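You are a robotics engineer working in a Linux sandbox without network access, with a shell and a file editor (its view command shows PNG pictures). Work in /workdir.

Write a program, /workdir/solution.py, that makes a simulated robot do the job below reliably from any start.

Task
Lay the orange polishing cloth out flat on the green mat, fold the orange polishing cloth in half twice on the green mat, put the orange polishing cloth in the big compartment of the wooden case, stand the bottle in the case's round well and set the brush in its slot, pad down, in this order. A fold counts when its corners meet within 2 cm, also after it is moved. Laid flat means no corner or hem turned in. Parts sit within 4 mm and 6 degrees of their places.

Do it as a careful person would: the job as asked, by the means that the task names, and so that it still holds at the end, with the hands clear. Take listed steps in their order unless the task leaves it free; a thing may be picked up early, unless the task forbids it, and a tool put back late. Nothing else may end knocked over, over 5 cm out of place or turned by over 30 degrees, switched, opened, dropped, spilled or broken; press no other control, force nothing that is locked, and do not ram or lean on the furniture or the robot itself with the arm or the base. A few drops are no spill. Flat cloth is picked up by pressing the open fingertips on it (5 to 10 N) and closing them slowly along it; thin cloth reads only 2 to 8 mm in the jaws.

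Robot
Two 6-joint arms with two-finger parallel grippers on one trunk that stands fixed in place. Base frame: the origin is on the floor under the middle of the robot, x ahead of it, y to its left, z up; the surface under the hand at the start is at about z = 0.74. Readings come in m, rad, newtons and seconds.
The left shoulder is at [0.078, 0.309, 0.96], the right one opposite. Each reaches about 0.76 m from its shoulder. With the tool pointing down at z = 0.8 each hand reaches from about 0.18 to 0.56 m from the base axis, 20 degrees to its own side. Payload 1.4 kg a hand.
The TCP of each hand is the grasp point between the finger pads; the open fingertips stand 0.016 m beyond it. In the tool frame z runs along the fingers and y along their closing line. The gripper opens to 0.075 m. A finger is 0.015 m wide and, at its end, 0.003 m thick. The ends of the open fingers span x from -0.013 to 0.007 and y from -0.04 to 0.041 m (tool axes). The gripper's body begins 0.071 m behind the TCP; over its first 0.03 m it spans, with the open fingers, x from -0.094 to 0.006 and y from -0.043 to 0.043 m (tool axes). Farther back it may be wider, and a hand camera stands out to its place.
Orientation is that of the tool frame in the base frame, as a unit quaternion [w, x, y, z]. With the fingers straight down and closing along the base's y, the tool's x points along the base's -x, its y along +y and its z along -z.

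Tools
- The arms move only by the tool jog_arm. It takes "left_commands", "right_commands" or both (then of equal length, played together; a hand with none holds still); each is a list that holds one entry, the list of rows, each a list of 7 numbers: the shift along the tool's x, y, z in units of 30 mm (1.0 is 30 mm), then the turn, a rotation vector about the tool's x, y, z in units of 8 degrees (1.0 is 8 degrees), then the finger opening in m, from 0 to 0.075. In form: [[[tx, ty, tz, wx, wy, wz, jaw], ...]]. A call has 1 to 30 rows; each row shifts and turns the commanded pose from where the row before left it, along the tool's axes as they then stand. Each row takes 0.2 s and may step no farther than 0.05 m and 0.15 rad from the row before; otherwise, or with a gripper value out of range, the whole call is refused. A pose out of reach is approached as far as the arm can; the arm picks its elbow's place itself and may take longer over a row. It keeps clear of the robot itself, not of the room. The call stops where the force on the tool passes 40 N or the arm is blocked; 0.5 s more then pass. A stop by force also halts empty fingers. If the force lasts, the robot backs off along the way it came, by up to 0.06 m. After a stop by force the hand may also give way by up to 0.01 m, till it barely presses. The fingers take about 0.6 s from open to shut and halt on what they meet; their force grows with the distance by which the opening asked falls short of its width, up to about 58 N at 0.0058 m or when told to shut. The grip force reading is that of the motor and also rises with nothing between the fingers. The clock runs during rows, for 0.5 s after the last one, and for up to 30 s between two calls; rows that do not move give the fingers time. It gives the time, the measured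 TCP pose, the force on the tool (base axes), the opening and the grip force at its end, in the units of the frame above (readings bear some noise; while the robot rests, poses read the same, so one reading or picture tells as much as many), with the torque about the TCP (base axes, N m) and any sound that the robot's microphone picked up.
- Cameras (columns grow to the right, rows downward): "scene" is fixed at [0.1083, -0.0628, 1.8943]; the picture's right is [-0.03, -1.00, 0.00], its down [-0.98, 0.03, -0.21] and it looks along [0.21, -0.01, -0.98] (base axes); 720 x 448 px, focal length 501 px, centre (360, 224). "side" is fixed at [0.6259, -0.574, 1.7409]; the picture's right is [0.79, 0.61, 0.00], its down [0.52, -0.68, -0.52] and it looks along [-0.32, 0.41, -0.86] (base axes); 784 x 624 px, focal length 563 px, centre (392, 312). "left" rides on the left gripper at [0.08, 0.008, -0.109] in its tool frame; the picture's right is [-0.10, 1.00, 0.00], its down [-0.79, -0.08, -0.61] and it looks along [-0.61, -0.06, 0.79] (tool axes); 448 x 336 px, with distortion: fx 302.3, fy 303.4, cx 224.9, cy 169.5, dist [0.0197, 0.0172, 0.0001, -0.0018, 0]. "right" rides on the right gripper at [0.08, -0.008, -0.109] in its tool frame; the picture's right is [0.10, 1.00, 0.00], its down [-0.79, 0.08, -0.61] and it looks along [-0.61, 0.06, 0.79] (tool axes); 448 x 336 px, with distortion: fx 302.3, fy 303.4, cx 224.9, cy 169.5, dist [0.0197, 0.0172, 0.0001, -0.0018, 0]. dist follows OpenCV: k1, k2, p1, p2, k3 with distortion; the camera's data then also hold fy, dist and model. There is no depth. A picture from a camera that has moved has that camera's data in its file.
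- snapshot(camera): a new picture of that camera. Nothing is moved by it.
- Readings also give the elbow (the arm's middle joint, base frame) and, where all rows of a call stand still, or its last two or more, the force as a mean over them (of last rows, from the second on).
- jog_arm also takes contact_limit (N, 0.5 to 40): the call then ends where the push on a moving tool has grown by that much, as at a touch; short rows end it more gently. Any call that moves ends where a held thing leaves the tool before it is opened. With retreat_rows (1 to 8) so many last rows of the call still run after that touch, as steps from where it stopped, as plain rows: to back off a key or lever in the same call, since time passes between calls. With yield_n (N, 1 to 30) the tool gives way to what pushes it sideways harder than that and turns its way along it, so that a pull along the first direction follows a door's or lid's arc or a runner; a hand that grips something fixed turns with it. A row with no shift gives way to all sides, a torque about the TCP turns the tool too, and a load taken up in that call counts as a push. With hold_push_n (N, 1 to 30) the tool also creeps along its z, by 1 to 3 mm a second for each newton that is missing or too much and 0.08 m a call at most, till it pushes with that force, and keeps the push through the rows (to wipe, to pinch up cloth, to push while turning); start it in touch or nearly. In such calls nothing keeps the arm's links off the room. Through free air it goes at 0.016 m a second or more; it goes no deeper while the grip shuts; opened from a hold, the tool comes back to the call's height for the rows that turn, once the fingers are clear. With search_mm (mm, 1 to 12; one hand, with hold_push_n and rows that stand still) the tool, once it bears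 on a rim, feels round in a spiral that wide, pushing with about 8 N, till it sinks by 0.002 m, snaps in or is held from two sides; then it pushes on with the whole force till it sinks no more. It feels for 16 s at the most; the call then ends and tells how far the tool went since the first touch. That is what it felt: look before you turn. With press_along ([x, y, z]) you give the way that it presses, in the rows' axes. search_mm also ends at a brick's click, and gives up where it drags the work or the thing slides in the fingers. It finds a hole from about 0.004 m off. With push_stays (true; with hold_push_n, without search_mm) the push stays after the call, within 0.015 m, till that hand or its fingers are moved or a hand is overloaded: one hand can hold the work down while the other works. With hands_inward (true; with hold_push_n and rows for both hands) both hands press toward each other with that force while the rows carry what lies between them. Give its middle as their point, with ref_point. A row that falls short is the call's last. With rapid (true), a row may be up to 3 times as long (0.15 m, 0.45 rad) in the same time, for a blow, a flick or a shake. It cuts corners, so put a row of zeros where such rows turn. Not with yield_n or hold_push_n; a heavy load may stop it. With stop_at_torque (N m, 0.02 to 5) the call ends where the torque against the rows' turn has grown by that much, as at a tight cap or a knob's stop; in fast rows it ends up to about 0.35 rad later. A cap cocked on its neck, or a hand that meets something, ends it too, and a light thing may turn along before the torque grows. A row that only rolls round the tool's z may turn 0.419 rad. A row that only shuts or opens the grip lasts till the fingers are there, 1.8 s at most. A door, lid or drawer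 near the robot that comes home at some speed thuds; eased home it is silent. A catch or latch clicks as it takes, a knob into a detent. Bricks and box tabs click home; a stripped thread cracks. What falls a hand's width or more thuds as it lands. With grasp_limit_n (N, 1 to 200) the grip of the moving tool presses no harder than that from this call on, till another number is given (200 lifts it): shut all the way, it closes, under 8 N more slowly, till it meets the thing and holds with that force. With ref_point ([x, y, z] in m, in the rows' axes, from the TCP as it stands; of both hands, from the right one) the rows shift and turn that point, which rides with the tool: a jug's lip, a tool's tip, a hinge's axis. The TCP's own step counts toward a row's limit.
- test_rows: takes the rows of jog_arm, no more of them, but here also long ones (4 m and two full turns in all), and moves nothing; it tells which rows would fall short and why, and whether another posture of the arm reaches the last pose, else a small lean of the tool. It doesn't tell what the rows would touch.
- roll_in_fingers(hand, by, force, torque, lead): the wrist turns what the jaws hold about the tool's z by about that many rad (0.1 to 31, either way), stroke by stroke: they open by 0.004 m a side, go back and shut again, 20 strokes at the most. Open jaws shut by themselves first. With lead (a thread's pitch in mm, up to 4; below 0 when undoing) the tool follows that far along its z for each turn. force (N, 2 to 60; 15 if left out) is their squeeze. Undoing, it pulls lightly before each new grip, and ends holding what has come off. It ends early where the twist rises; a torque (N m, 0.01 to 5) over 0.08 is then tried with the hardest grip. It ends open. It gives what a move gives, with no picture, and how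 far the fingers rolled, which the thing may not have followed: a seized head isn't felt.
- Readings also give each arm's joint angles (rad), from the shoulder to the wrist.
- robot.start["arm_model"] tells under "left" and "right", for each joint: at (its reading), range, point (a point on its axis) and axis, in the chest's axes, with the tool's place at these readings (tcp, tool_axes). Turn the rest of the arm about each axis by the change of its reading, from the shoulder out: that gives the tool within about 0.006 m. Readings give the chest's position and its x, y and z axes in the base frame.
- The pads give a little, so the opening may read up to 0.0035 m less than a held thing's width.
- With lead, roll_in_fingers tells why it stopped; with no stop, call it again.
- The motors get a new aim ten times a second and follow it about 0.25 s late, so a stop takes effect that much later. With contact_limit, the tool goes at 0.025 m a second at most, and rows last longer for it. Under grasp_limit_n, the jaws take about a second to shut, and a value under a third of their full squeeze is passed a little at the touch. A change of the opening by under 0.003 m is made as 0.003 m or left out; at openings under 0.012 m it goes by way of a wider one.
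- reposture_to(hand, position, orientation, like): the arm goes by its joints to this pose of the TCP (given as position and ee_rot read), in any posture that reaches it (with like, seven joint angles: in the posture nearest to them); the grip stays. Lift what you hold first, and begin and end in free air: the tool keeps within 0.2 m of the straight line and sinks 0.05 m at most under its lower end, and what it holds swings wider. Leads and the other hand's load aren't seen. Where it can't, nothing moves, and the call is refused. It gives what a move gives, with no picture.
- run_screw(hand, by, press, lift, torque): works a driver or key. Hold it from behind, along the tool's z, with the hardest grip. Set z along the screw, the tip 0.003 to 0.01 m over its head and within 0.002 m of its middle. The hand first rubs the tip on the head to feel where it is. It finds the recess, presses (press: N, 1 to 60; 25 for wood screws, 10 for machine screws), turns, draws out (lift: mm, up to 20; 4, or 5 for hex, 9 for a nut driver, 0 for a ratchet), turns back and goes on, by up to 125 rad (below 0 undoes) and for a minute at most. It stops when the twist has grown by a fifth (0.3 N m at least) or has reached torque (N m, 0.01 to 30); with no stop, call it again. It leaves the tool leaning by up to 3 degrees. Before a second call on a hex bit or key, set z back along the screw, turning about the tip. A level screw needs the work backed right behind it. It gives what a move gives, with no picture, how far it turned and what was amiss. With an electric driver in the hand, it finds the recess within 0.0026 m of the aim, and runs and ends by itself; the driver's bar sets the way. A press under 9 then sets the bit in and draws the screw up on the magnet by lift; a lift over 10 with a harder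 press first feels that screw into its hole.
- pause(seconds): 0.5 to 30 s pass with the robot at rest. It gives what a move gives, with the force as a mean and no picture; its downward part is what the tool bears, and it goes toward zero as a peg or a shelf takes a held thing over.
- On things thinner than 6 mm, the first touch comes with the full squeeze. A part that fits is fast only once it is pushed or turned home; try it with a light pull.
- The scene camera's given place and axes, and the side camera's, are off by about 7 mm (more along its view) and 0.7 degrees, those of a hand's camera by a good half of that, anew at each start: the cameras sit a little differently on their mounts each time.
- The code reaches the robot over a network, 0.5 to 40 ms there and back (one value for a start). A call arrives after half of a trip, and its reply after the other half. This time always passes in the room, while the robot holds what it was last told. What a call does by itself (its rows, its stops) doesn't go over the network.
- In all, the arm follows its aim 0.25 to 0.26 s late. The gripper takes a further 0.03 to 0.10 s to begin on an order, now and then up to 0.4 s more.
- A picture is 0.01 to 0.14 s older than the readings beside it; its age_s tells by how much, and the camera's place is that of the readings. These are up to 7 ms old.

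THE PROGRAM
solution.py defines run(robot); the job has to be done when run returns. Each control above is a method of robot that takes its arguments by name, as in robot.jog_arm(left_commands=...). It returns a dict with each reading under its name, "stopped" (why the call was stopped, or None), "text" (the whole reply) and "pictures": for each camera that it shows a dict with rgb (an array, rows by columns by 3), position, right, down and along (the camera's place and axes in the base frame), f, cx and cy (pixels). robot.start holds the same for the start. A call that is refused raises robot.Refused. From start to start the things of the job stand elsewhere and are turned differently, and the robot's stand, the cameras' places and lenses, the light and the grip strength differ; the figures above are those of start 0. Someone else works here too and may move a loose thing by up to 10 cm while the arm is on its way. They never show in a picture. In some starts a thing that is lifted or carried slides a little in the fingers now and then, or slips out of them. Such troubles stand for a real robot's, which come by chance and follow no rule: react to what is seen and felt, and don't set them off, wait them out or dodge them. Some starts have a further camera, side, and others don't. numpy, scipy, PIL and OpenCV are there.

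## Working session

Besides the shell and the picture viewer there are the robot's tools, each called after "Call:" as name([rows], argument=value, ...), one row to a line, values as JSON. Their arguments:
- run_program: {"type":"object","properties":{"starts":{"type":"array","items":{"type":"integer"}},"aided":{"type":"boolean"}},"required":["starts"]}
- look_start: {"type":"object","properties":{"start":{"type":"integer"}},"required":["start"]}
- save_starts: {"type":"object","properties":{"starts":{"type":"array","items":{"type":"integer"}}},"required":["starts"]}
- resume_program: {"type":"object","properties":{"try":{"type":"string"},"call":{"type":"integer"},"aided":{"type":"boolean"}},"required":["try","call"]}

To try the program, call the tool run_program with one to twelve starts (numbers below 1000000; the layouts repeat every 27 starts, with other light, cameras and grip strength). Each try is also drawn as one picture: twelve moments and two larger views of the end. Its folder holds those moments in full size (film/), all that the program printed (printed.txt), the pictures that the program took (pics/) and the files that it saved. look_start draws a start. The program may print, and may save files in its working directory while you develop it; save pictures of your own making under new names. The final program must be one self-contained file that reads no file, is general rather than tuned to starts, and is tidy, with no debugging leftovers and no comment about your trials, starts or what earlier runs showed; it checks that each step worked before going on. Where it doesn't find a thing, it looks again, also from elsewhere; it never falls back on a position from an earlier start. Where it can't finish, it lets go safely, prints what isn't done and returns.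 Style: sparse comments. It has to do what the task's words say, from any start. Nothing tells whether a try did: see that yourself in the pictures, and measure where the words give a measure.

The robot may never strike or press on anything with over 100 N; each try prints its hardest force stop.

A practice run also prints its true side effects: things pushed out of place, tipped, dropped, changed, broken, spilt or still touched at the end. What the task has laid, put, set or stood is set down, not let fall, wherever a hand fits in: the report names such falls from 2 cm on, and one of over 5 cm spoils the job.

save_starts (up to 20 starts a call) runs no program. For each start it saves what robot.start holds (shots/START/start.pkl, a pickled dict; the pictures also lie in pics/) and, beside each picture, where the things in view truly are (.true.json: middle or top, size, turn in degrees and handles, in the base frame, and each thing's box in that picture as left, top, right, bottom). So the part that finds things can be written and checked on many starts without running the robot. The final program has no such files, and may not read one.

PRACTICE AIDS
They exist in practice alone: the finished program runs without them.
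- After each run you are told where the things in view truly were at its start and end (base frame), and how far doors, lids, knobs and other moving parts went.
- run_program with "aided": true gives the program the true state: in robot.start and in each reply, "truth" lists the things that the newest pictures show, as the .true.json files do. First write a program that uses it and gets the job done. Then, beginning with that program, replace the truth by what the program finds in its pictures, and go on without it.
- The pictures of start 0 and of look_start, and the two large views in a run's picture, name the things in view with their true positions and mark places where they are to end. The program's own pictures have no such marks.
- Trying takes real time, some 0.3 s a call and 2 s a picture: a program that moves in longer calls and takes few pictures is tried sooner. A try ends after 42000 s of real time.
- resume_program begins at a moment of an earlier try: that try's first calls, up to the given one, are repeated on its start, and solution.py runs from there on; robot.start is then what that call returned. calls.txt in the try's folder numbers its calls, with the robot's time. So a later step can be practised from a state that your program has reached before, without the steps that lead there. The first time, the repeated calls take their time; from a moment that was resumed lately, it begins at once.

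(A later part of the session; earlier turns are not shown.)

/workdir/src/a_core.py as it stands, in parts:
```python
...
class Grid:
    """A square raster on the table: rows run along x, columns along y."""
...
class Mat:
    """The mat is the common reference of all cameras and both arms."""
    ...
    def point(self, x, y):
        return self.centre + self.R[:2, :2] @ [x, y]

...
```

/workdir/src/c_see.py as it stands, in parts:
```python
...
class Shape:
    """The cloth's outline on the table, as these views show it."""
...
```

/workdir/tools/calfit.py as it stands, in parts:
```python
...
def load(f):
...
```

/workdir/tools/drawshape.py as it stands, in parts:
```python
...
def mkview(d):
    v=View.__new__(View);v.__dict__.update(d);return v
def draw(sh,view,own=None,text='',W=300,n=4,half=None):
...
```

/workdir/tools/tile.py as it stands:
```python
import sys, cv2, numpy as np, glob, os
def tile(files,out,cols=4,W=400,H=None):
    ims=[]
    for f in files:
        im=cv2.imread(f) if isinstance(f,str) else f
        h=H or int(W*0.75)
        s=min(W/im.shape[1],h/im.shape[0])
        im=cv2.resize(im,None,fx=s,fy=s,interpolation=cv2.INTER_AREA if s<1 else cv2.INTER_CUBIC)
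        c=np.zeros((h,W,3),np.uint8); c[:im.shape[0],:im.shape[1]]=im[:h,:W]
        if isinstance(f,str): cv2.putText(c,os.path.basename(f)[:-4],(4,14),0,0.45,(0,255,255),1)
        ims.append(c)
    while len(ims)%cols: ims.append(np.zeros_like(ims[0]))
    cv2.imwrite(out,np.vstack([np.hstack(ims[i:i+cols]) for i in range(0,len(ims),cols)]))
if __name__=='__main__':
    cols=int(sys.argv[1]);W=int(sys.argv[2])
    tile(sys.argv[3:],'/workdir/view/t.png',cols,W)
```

Call:
run_program(starts=[1,2,8,12,21,17], aided=true)

```text
start 1: the program ran to its end; ended at 120 s after 85 calls; force stops 0; side effects: none; picture: runs/017_start1/film.png
truly, at the start (base frame, m): orange polishing cloth middle [0.497, -0.466, 0.757], its own corners [[0.425, -0.378, 0.741], [0.483, -0.442, 0.741], [0.597, -0.46, 0.741], [0.466, -0.53, 0.741]], 27% lying open; green mat top [0.525, -0.155, 0.74], turned -90.0 degrees; big compartment of the wooden case top [0.485, 0.198, 0.75], turned -90.0 degrees; cleaner bottle middle [0.554, 0.421, 0.789], turned 162.0 degrees; record brush middle [0.449, 0.332, 0.76], turned -81.0 degrees; cleaning job tray middle [0.485, 0.21, 0.747], turned -90.0 degrees; wooden case middle [0.485, 0.168, 0.758], turned -90.0 degrees
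truly, at the end (base frame, m): orange polishing cloth middle [0.494, -0.13, 0.743], its own corners [[0.394, 0.014, 0.75], [0.641, -0.032, 0.741], [0.545, -0.22, 0.741], [0.363, -0.232, 0.741]], 90% lying open; green mat top [0.525, -0.155, 0.74], turned -90.0 degrees; big compartment of the wooden case top [0.485, 0.198, 0.75], turned -90.0 degrees; cleaner bottle middle [0.554, 0.421, 0.789], turned 162.0 degrees; record brush middle [0.449, 0.332, 0.76], turned -81.0 degrees; cleaning job tray middle [0.485, 0.21, 0.747], turned -90.0 degrees; wooden case middle [0.485, 0.168, 0.758], turned -90.0 degrees
truly, parts that move: channel one fader slides from 0 (shut) to 70 (open) mm: 0 at the start, 0 to 0 on the way, 0 at the end; channel two fader slides from 0 (shut) to 70 (open) mm: 8 at the start, 8 to 8 on the way, 8 at the end; channel three fader slides from 0 (shut) to 70 (open) mm: 4 at the start, 4 to 4 on the way, 4 at the end; channel four fader slides from 0 (shut) to 70 (open) mm: 0 at the start, 0 to 0 on the way, 0 at the end

start 2: the program ran to its end; ended at 119 s after 78 calls; force stops 0; side effects: none; picture: runs/017_start2/film.png
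truly, at the start (base frame, m): orange polishing cloth middle [0.508, -0.236, 0.757], its own corners [[0.471, -0.146, 0.741], [0.516, -0.216, 0.741], [0.597, -0.288, 0.741], [0.5, -0.174, 0.776]], 23% lying open; green mat top [0.525, -0.005, 0.74], turned -90.0 degrees; big compartment of the wooden case top [0.485, 0.348, 0.75], turned -90.0 degrees; cleaner bottle middle [0.54, 0.547, 0.789], turned 124.0 degrees; record brush middle [0.449, 0.482, 0.76], turned -81.0 degrees; cleaning job tray middle [0.485, 0.36, 0.747], turned -90.0 degrees; wooden case middle [0.485, 0.318, 0.758], turned -90.0 degrees
truly, at the end (base frame, m): orange polishing cloth middle [0.504, -0.019, 0.744], its own corners [[0.614, -0.153, 0.741], [0.368, -0.11, 0.741], [0.394, 0.1, 0.752], [0.608, 0.083, 0.741]], 84% lying open; green mat top [0.525, -0.005, 0.74], turned -90.0 degrees; big compartment of the wooden case top [0.485, 0.348, 0.75], turned -90.0 degrees; cleaner bottle middle [0.54, 0.547, 0.789], turned 124.0 degrees; record brush middle [0.449, 0.482, 0.76], turned -81.0 degrees; cleaning job tray middle [0.485, 0.36, 0.747], turned -90.0 degrees; wooden case middle [0.485, 0.318, 0.758], turned -90.0 degrees; channel one fader middle [0.485, -0.647, 0.789], slid to 0.0 (shut 0.0, open 0.07); channel two fader middle [0.481, -0.678, 0.789], slid to 0.008 (shut 0.0, open 0.07); channel three fader middle [0.466, -0.704, 0.789], slid to 0.004 (shut 0.0, open 0.07); channel four fader middle [0.451, -0.731, 0.789], slid to 0.0 (shut 0.0, open 0.07); channel five fader middle [0.447, -0.762, 0.789], slid to 0.008 (shut 0.0, open 0.07); channel six fader middle [0.432, -0.788, 0.789], slid to 0.004 (shut 0.0, open 0.07)
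truly, parts that move: channel one fader slides from 0 (shut) to 70 (open) mm: 0 at the start, 0 to 0 on the way, 0 at the end; channel two fader slides from 0 (shut) to 70 (open) mm: 8 at the start, 8 to 8 on the way, 8 at the end; channel three fader slides from 0 (shut) to 70 (open) mm: 4 at the start, 4 to 4 on the way, 4 at the end; channel four fader slides from 0 (shut) to 70 (open) mm: 0 at the start, 0 to 0 on the way, 0 at the end; channel five fader slides from 0 (shut) to 70 (open) mm: 8 at the start, 8 to 8 on the way, 8 at the end; channel six fader slides from 0 (shut) to 70 (open) mm: 4 at the start, 4 to 4 on the way, 4 at the end

start 8: the program ran to its end; ended at 164 s after 105 calls; force stops 0; side effects: none; picture: runs/017_start8/film.png
truly, at the start (base frame, m): orange polishing cloth middle [0.462, -0.385, 0.754], its own corners [[0.44, -0.281, 0.741], [0.469, -0.356, 0.741], [0.56, -0.476, 0.741], [0.374, -0.395, 0.741]], 35% lying open; green mat top [0.425, -0.055, 0.74], turned -90.0 degrees; big compartment of the wooden case top [0.385, 0.298, 0.75], turned -90.0 degrees; cleaner bottle middle [0.453, 0.543, 0.789], turned -13.0 degrees; record brush middle [0.349, 0.432, 0.76], turned -81.0 degrees; cleaning job tray middle [0.385, 0.31, 0.747], turned -90.0 degrees; wooden case middle [0.385, 0.268, 0.758], turned -90.0 degrees
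truly, at the end (base frame, m): orange polishing cloth middle [0.411, -0.018, 0.744], its own corners [[0.301, 0.111, 0.751], [0.547, 0.079, 0.741], [0.498, -0.167, 0.741], [0.306, -0.094, 0.748]], 83% lying open; green mat top [0.425, -0.055, 0.74], turned -90.0 degrees; big compartment of the wooden case top [0.385, 0.298, 0.75], turned -90.0 degrees; cleaner bottle middle [0.453, 0.543, 0.789], turned -13.0 degrees; record brush middle [0.349, 0.432, 0.76], turned -81.0 degrees; cleaning job tray middle [0.385, 0.31, 0.747], turned -90.0 degrees; wooden case middle [0.385, 0.268, 0.758], turned -90.0 degrees; channel one fader middle [0.384, -0.697, 0.789], slid to 0.0 (shut 0.0, open 0.07); channel two fader middle [0.381, -0.728, 0.789], slid to 0.008 (shut 0.0, open 0.07); channel three fader middle [0.366, -0.755, 0.789], slid to 0.004 (shut 0.0, open 0.07); channel four fader middle [0.351, -0.781, 0.789], slid to 0.0 (shut 0.0, open 0.07); channel five fader middle [0.347, -0.812, 0.789], slid to 0.008 (shut 0.0, open 0.07)
truly, parts that move: channel one fader slides from 0 (shut) to 70 (open) mm: 0 at the start, 0 to 0 on the way, 0 at the end; channel two fader slides from 0 (shut) to 70 (open) mm: 8 at the start, 8 to 8 on the way, 8 at the end; channel three fader slides from 0 (shut) to 70 (open) mm: 4 at the start, 4 to 4 on the way, 4 at the end; channel four fader slides from 0 (shut) to 70 (open) mm: 0 at the start, 0 to 0 on the way, 0 at the end; channel five fader slides from 0 (shut) to 70 (open) mm: 8 at the start, 8 to 8 on the way, 8 at the end; channel six fader slides from 0 (shut) to 70 (open) mm: 4 at the start, 4 to 4 on the way, 4 at the end

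start 12: the program ran to its end; ended at 201 s after 129 calls; force stops 0; side effects: care cloth is still touched; picture: runs/017_start12/film.png
truly, at the start (base frame, m): orange polishing cloth middle [0.416, -0.271, 0.757], its own corners [[0.419, -0.165, 0.741], [0.415, -0.247, 0.741], [0.467, -0.361, 0.741], [0.456, -0.253, 0.741]], 25% lying open; green mat top [0.475, -0.005, 0.74], turned -90.0 degrees; big compartment of the wooden case top [0.435, 0.348, 0.75], turned -90.0 degrees; cleaner bottle middle [0.472, 0.583, 0.789], turned -25.0 degrees; record brush middle [0.399, 0.482, 0.76], turned -81.0 degrees; cleaning job tray middle [0.435, 0.36, 0.747], turned -90.0 degrees; wooden case middle [0.435, 0.318, 0.758], turned -90.0 degrees
truly, at the end (base frame, m): orange polishing cloth middle [0.481, 0.069, 0.752], its own corners [[0.532, 0.225, 0.792], [0.587, 0.011, 0.741], [0.461, -0.058, 0.746], [0.371, 0.06, 0.741]], 48% lying open; green mat top [0.475, -0.005, 0.74], turned -90.0 degrees; big compartment of the wooden case top [0.435, 0.348, 0.75], turned -90.0 degrees; cleaner bottle middle [0.472, 0.583, 0.789], turned -25.0 degrees; record brush middle [0.399, 0.482, 0.76], turned -81.0 degrees; wooden case middle [0.435, 0.318, 0.758], turned -90.0 degrees; cleaning job tray middle [0.435, 0.36, 0.747], turned -90.0 degrees; channel one fader middle [0.435, -0.647, 0.789], slid to 0.0 (shut 0.0, open 0.07); channel two fader middle [0.431, -0.678, 0.789], slid to 0.008 (shut 0.0, open 0.07); channel three fader middle [0.416, -0.705, 0.789], slid to 0.004 (shut 0.0, open 0.07); channel four fader middle [0.401, -0.731, 0.789], slid to 0.0 (shut 0.0, open 0.07); channel five fader middle [0.397, -0.762, 0.789],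 slid to 0.008 (shut 0.0, open 0.07); channel six fader middle [0.382, -0.788, 0.789], slid to 0.004 (shut 0.0, open 0.07); effect fader middle [0.367, -0.814, 0.789], slid to 0.0 (shut 0.0, open 0.07)
truly, parts that move: channel one fader slides from 0 (shut) to 70 (open) mm: 0 at the start, 0 to 0 on the way, 0 at the end; channel two fader slides from 0 (shut) to 70 (open) mm: 8 at the start, 8 to 8 on the way, 8 at the end; channel three fader slides from 0 (shut) to 70 (open) mm: 4 at the start, 4 to 4 on the way, 4 at the end; channel four fader slides from 0 (shut) to 70 (open) mm: 0 at the start, 0 to 0 on the way, 0 at the end; channel five fader slides from 0 (shut) to 70 (open) mm: 8 at the start, 8 to 8 on the way, 8 at the end; channel six fader slides from 0 (shut) to 70 (open) mm: 4 at the start, 4 to 4 on the way, 4 at the end; effect fader slides from 0 (shut) to 70 (open) mm: 0 at the start, 0 to 0 on the way, 0 at the end; rack amplifier power switch turns from -13 (shut) to 13 (open) degrees: -13 at the start, -13 to -13 on the way, -13 at the end

start 21: the program ran to its end; ended at 156 s after 98 calls; force stops 0; side effects: care cloth is still touched; picture: runs/017_start21/film.png
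truly, at the start (base frame, m): orange polishing cloth middle [0.498, -0.327, 0.757], its own corners [[0.483, -0.223, 0.741], [0.485, -0.309, 0.741], [0.556, -0.415, 0.741], [0.536, -0.292, 0.741]], 26% lying open; green mat top [0.575, -0.055, 0.74], turned -90.0 degrees; big compartment of the wooden case top [0.535, 0.298, 0.75], turned -90.0 degrees; cleaner bottle middle [0.585, 0.518, 0.789], turned -89.0 degrees; record brush middle [0.499, 0.432, 0.76], turned -81.0 degrees; cleaning job tray middle [0.535, 0.31, 0.747], turned -90.0 degrees; wooden case middle [0.535, 0.268, 0.758], turned -90.0 degrees
truly, at the end (base frame, m): orange polishing cloth middle [0.568, -0.121, 0.752], its own corners [[0.618, -0.264, 0.792], [0.5, -0.12, 0.741], [0.575, 0.055, 0.758], [0.546, -0.11, 0.74]], 45% lying open; green mat top [0.575, -0.055, 0.74], turned -90.0 degrees; big compartment of the wooden case top [0.535, 0.298, 0.75], turned -90.0 degrees; cleaner bottle middle [0.585, 0.518, 0.789], turned -89.0 degrees; record brush middle [0.499, 0.432, 0.76], turned -81.0 degrees; cleaning job tray middle [0.535, 0.31, 0.747], turned -90.0 degrees; wooden case middle [0.535, 0.268, 0.758], turned -90.0 degrees
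truly, parts that move: channel one fader slides from 0 (shut) to 70 (open) mm: 0 at the start, 0 to 0 on the way, 0 at the end; channel two fader slides from 0 (shut) to 70 (open) mm: 8 at the start, 8 to 8 on the way, 8 at the end

start 17: the program ran to its end; ended at 236 s after 144 calls; force stops 0; side effects: care cloth is still touched; picture: runs/017_start17/film.png
truly, at the start (base frame, m): orange polishing cloth middle [0.537, -0.404, 0.756], its own corners [[0.508, -0.298, 0.741], [0.546, -0.376, 0.741], [0.597, -0.468, 0.741], [0.564, -0.379, 0.741]], 28% lying open; green mat top [0.525, -0.055, 0.74], turned -90.0 degrees; big compartment of the wooden case top [0.485, 0.298, 0.75], turned -90.0 degrees; cleaner bottle middle [0.471, 0.549, 0.789], turned 42.0 degrees; record brush middle [0.449, 0.432, 0.76], turned -81.0 degrees; cleaning job tray middle [0.485, 0.31, 0.747], turned -90.0 degrees; wooden case middle [0.485, 0.268, 0.758], turned -90.0 degrees
truly, at the end (base frame, m): orange polishing cloth middle [0.583, 0.013, 0.748], its own corners [[0.619, -0.151, 0.748], [0.472, 0.037, 0.742], [0.615, 0.177, 0.741], [0.512, 0.02, 0.744]], 46% lying open; green mat top [0.525, -0.055, 0.74], turned -90.0 degrees; big compartment of the wooden case top [0.485, 0.298, 0.75], turned -90.0 degrees; cleaner bottle middle [0.471, 0.549, 0.789], turned 42.0 degrees; record brush middle [0.449, 0.432, 0.76], turned -81.0 degrees; cleaning job tray middle [0.485, 0.31, 0.747], turned -90.0 degrees; wooden case middle [0.485, 0.268, 0.758], turned -90.0 degrees
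truly, parts that move: channel one fader slides from 0 (shut) to 70 (open) mm: 0 at the start, 0 to 0 on the way, 0 at the end; channel two fader slides from 0 (shut) to 70 (open) mm: 8 at the start, 8 to 8 on the way, 8 at the end; channel three fader slides from 0 (shut) to 70 (open) mm: 4 at the start, 4 to 4 on the way, 4 at the end; channel four fader slides from 0 (shut) to 70 (open) mm: 0 at the start, 0 to 0 on the way, 0 at the end
```

```bash
cd /workdir && cat > tools/seq.py <<'E'
from drawshape import *
# seq.py run-glob [label] : one row per run
ims=[];cols=int(os.environ.get('COLS',7));W=int(os.environ.get('W',190))
for d in sys.argv[2:]:
    row=[]
    for f in sorted(glob.glob(d+'/d0*.pkl')):
        r=pickle.load(open(f,'rb'))
        if r['label']!=sys.argv[1]: continue
        vs=[mkview(v) for v in r['views']];m=Mat(*r['mat'])
        ob=[(m.point(-0.04, 0.365), np.array([0.0975, 0.1675]), 0.035)]
        if r['label']=='close': sh=Shape(vs,Grid(r['xy'],0.09,0.0007),ob);half=None
        else: sh=Shape(vs,Grid(m.point(0,-0.1),0.48,0.0015),ob);half=0.2
        row.append(draw(sh,vs[0],r['own'],d.split('start')[-1]+':%d'%r['n'],W,3,half))
    row=row[-cols:]
    ims+=row+[np.zeros((W,W,3),np.uint8)]*(cols-len(row))
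tile(ims,'/workdir/view/t.png',cols,W,W)
E
for d in runs/017*; do echo $d; grep -v -e cal -e corners -e hang $d/log.txt | sed 's/\[\[.*//' | cut -c1-150; done; python3 tools/seq.py survey runs/017*
```

```text
runs/017_start1
   take right corner [73, -305] cost 4.8 miss 3 turn -3.1 tilt 0.40 True 0.0016
[49 64s] right trail far 0.292 open 0.38 top 51 
   take left corner [-141, 49] cost 6.5 miss 2 turn 0.0 tilt 0.30 True 0.0016
[63 87s] left folded far 0.313 open 0.48 top 24 
   take right corner [-85, 46] cost 14.9 miss 2 turn 0.0 tilt 0.30 False 0.0
   take right corner [-80, 45] - miss 11 turn 0.0 tilt 0.40 True 0.0016
[85 120s] square open 0.90 top 24 
runs/017_start12
   take right corner [-70, -399] cost 4.2 miss 75 turn -3.1 tilt 0.00 True 0.0018
[49 63s] right trail far 0.277 open 0.29 top 59 
   take left corner [-86, -28] cost 2.5 miss 1 turn 0.0 tilt 0.10 True 0.0018
[63 85s] left folded far 0.332 open 0.66 top 23 
[68 94s] left trail far 0.289 open 0.39 top 57 
   take right corner [-52, -54] cost 1.0 miss 2 turn 0.0 tilt 0.00 True 0.0018
[82 118s] right folded far 0.301 open 0.51 top 26 
   take left corner [-80, 8] cost 16.2 miss 3 turn 0.0 tilt 0.40 False 0.0
   take left corner [-73, 6] - miss 15 turn 0.0 tilt 0.50 False 0.0
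   take left corner [-64, 3] - miss 27 turn 0.0 tilt 0.55 False 0.0
[111 164s] right trail far 0.283 open 0.35 top 49 
   take left corner [-45, 6] cost 32.6 miss 1 turn 0.0 tilt 0.00 True 0.0021
[125 187s] left folded far 0.316 open 0.55 top 34 
   ! 126 right hand out of reach, approached as far as the arm can: row 14 (row 14: the arm would meet the other arm; short by 0.007 m and 0.0 rad)
runs/017_start17
   take right corner [66, -312] cost 10.3 miss 28 turn -3.1 tilt 0.20 False 0.0
   take right corner [60, -315] - miss 27 turn -3.1 tilt 0.10 True 0.0016
[57 82s] right trail far 0.210 open 0.41 top 55 
[62 90s] right trail far 0.242 open 0.47 top 56 
   take left corner [10, 94] cost 1.3 miss 79 turn -3.0 tilt 0.35 True 0.0018
[76 113s] left folded far 0.271 open 0.64 top 36 
[81 122s] left trail far 0.269 open 0.37 top 59 
   take right corner [-23, -42] cost 53.1 miss 19 turn 0.0 tilt 0.05 True 0.0021
[95 143s] right folded far 0.278 open 0.38 top 41 
   take left corner [-20, 107] cost 2.0 miss 12 turn 0.0 tilt 0.25 False 0.0
   take left corner [-17, 106] - miss 14 turn 0.0 tilt 0.30 False 0.0
   take left corner [-17, 107] - miss 14 turn 0.0 tilt 0.35 False 0.0
[124 197s] right trail far 0.310 open 0.45 top 62 
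   take left edge [-76, 5] - miss 45 turn 0.0 tilt 0.25 False 0.0
   take left edge [-71, 3] - miss 40 turn 0.0 tilt 0.30 True 0.0018
runs/017_start2
   take right corner [-51, -132] cost 7.8 miss 9 turn 0.0 tilt 0.00 True 0.0019
[50 72s] right trail far 0.282 open 0.42 top 50 
   take left corner [-118, -47] cost 2.0 miss 1 turn 0.0 tilt 0.25 True 0.0017
[64 95s] left folded far 0.314 open 0.46 top 28 
   take right corner [-41, -16] - miss 14 turn 0.0 tilt 0.55 True 0.0012
[78 119s] square open 0.84 top 24 
runs/017_start21
   take right corner [-82, -172] cost 6.9 miss 10 turn 0.0 tilt 0.00 True 0.002
[50 67s] right trail far 0.287 open 0.39 top 56 
   take left corner [-80, 25] - miss 15 turn -0.2 tilt 0.55 True 0.0016
[64 91s] left folded far 0.300 open 0.52 top 21 
[71 107s] left trail far 0.303 open 0.43 top 63 
   take right corner [3, -62] - miss 4 turn 0.1 tilt 0.55 True 0.0016
[85 131s] right folded far 0.296 open 0.53 top 26 
[90 140s] right trail far 0.288 open 0.53 top 62 
[95 148s] right trail far 0.290 open 0.46 top 63 
runs/017_start8
   take right corner [-51, -341] cost 2.6 miss 2 turn 0.0 tilt 0.00 False 0.0
   take right corner [-55, -336] - miss 11 turn 0.0 tilt 0.00 True 0.0015
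[58 78s] right trail far 0.244 open 0.40 top 52 
   take left corner [-97, -33] cost 14.5 miss 32 turn 0.0 tilt 0.40 True 0.0015
[72 103s] left folded far 0.262 open 0.60 top 33 
[77 112s] left trail far 0.236 open 0.32 top 48 
   take right corner [-86, 43] - miss 11 turn 0.0 tilt 0.25 True 0.0012
[91 142s] right folded far 0.251 open 0.61 top 31 
   take left corner [-128, 64] cost 1.2 miss 2 turn 0.0 tilt 0.20 True 0.0015
[105 164s] square open 0.83 top 29 
```

View /workdir/view/t.png

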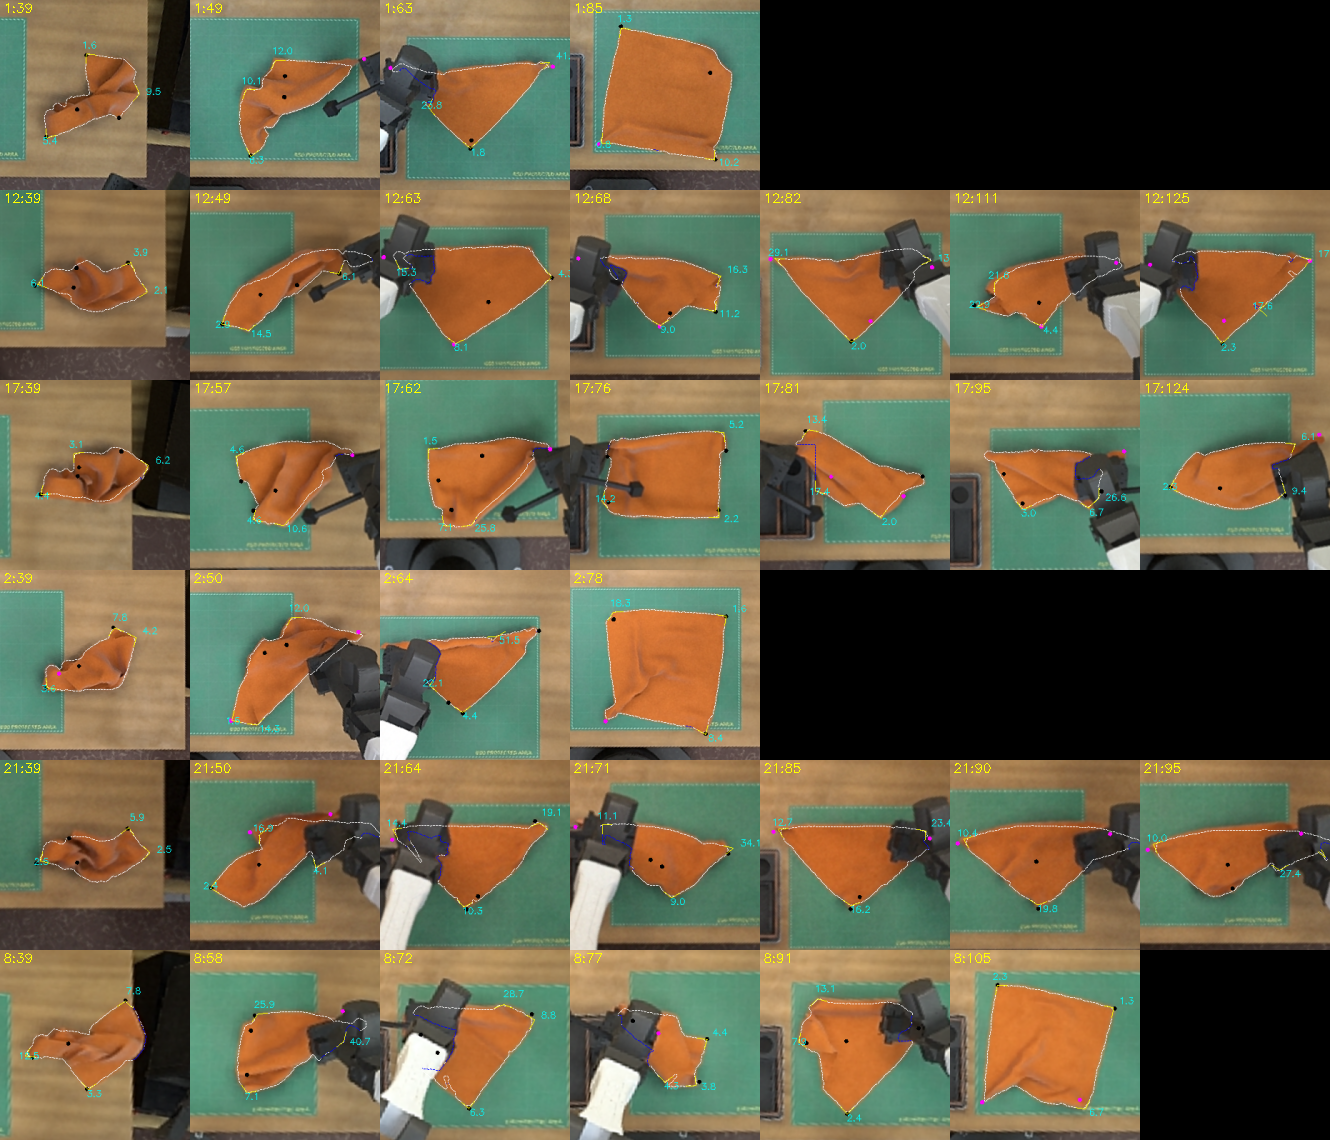

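```bash
cd /workdir && COLS=8 W=165 python3 tools/seq.py close runs/017_start{1,12,17,8}; grep -h '!' runs/017*/log.txt | cut -c1-150; sed -n '38,56p' runs/017_start8/calls.txt | tr '\n' ';'
```

```text
   ! 126 right hand out of reach, approached as far as the arm can: row 14 (row 14: the arm would meet the other arm; short by 0.007 m and 0.0 rad)
38 47.4 s snapshot;39 47.5 s snapshot;40 49.4 s jog_arm;41 49.4 s snapshot;42 50.8 s jog_arm;43 52.3 s jog_arm;44 54.2 s jog_arm;45 55.3 s jog_arm;46 56.3 s jog_arm;47 57.4 s jog_arm;48 58.8 s jog_arm;49 58.8 s snapshot;50 61.2 s jog_arm;51 62.7 s jog_arm;52 64.2 s jog_arm;53 65.1 s jog_arm;54 71.8 s jog_arm;55 74.5 s jog_arm;56 78.5 s jog_arm;
```

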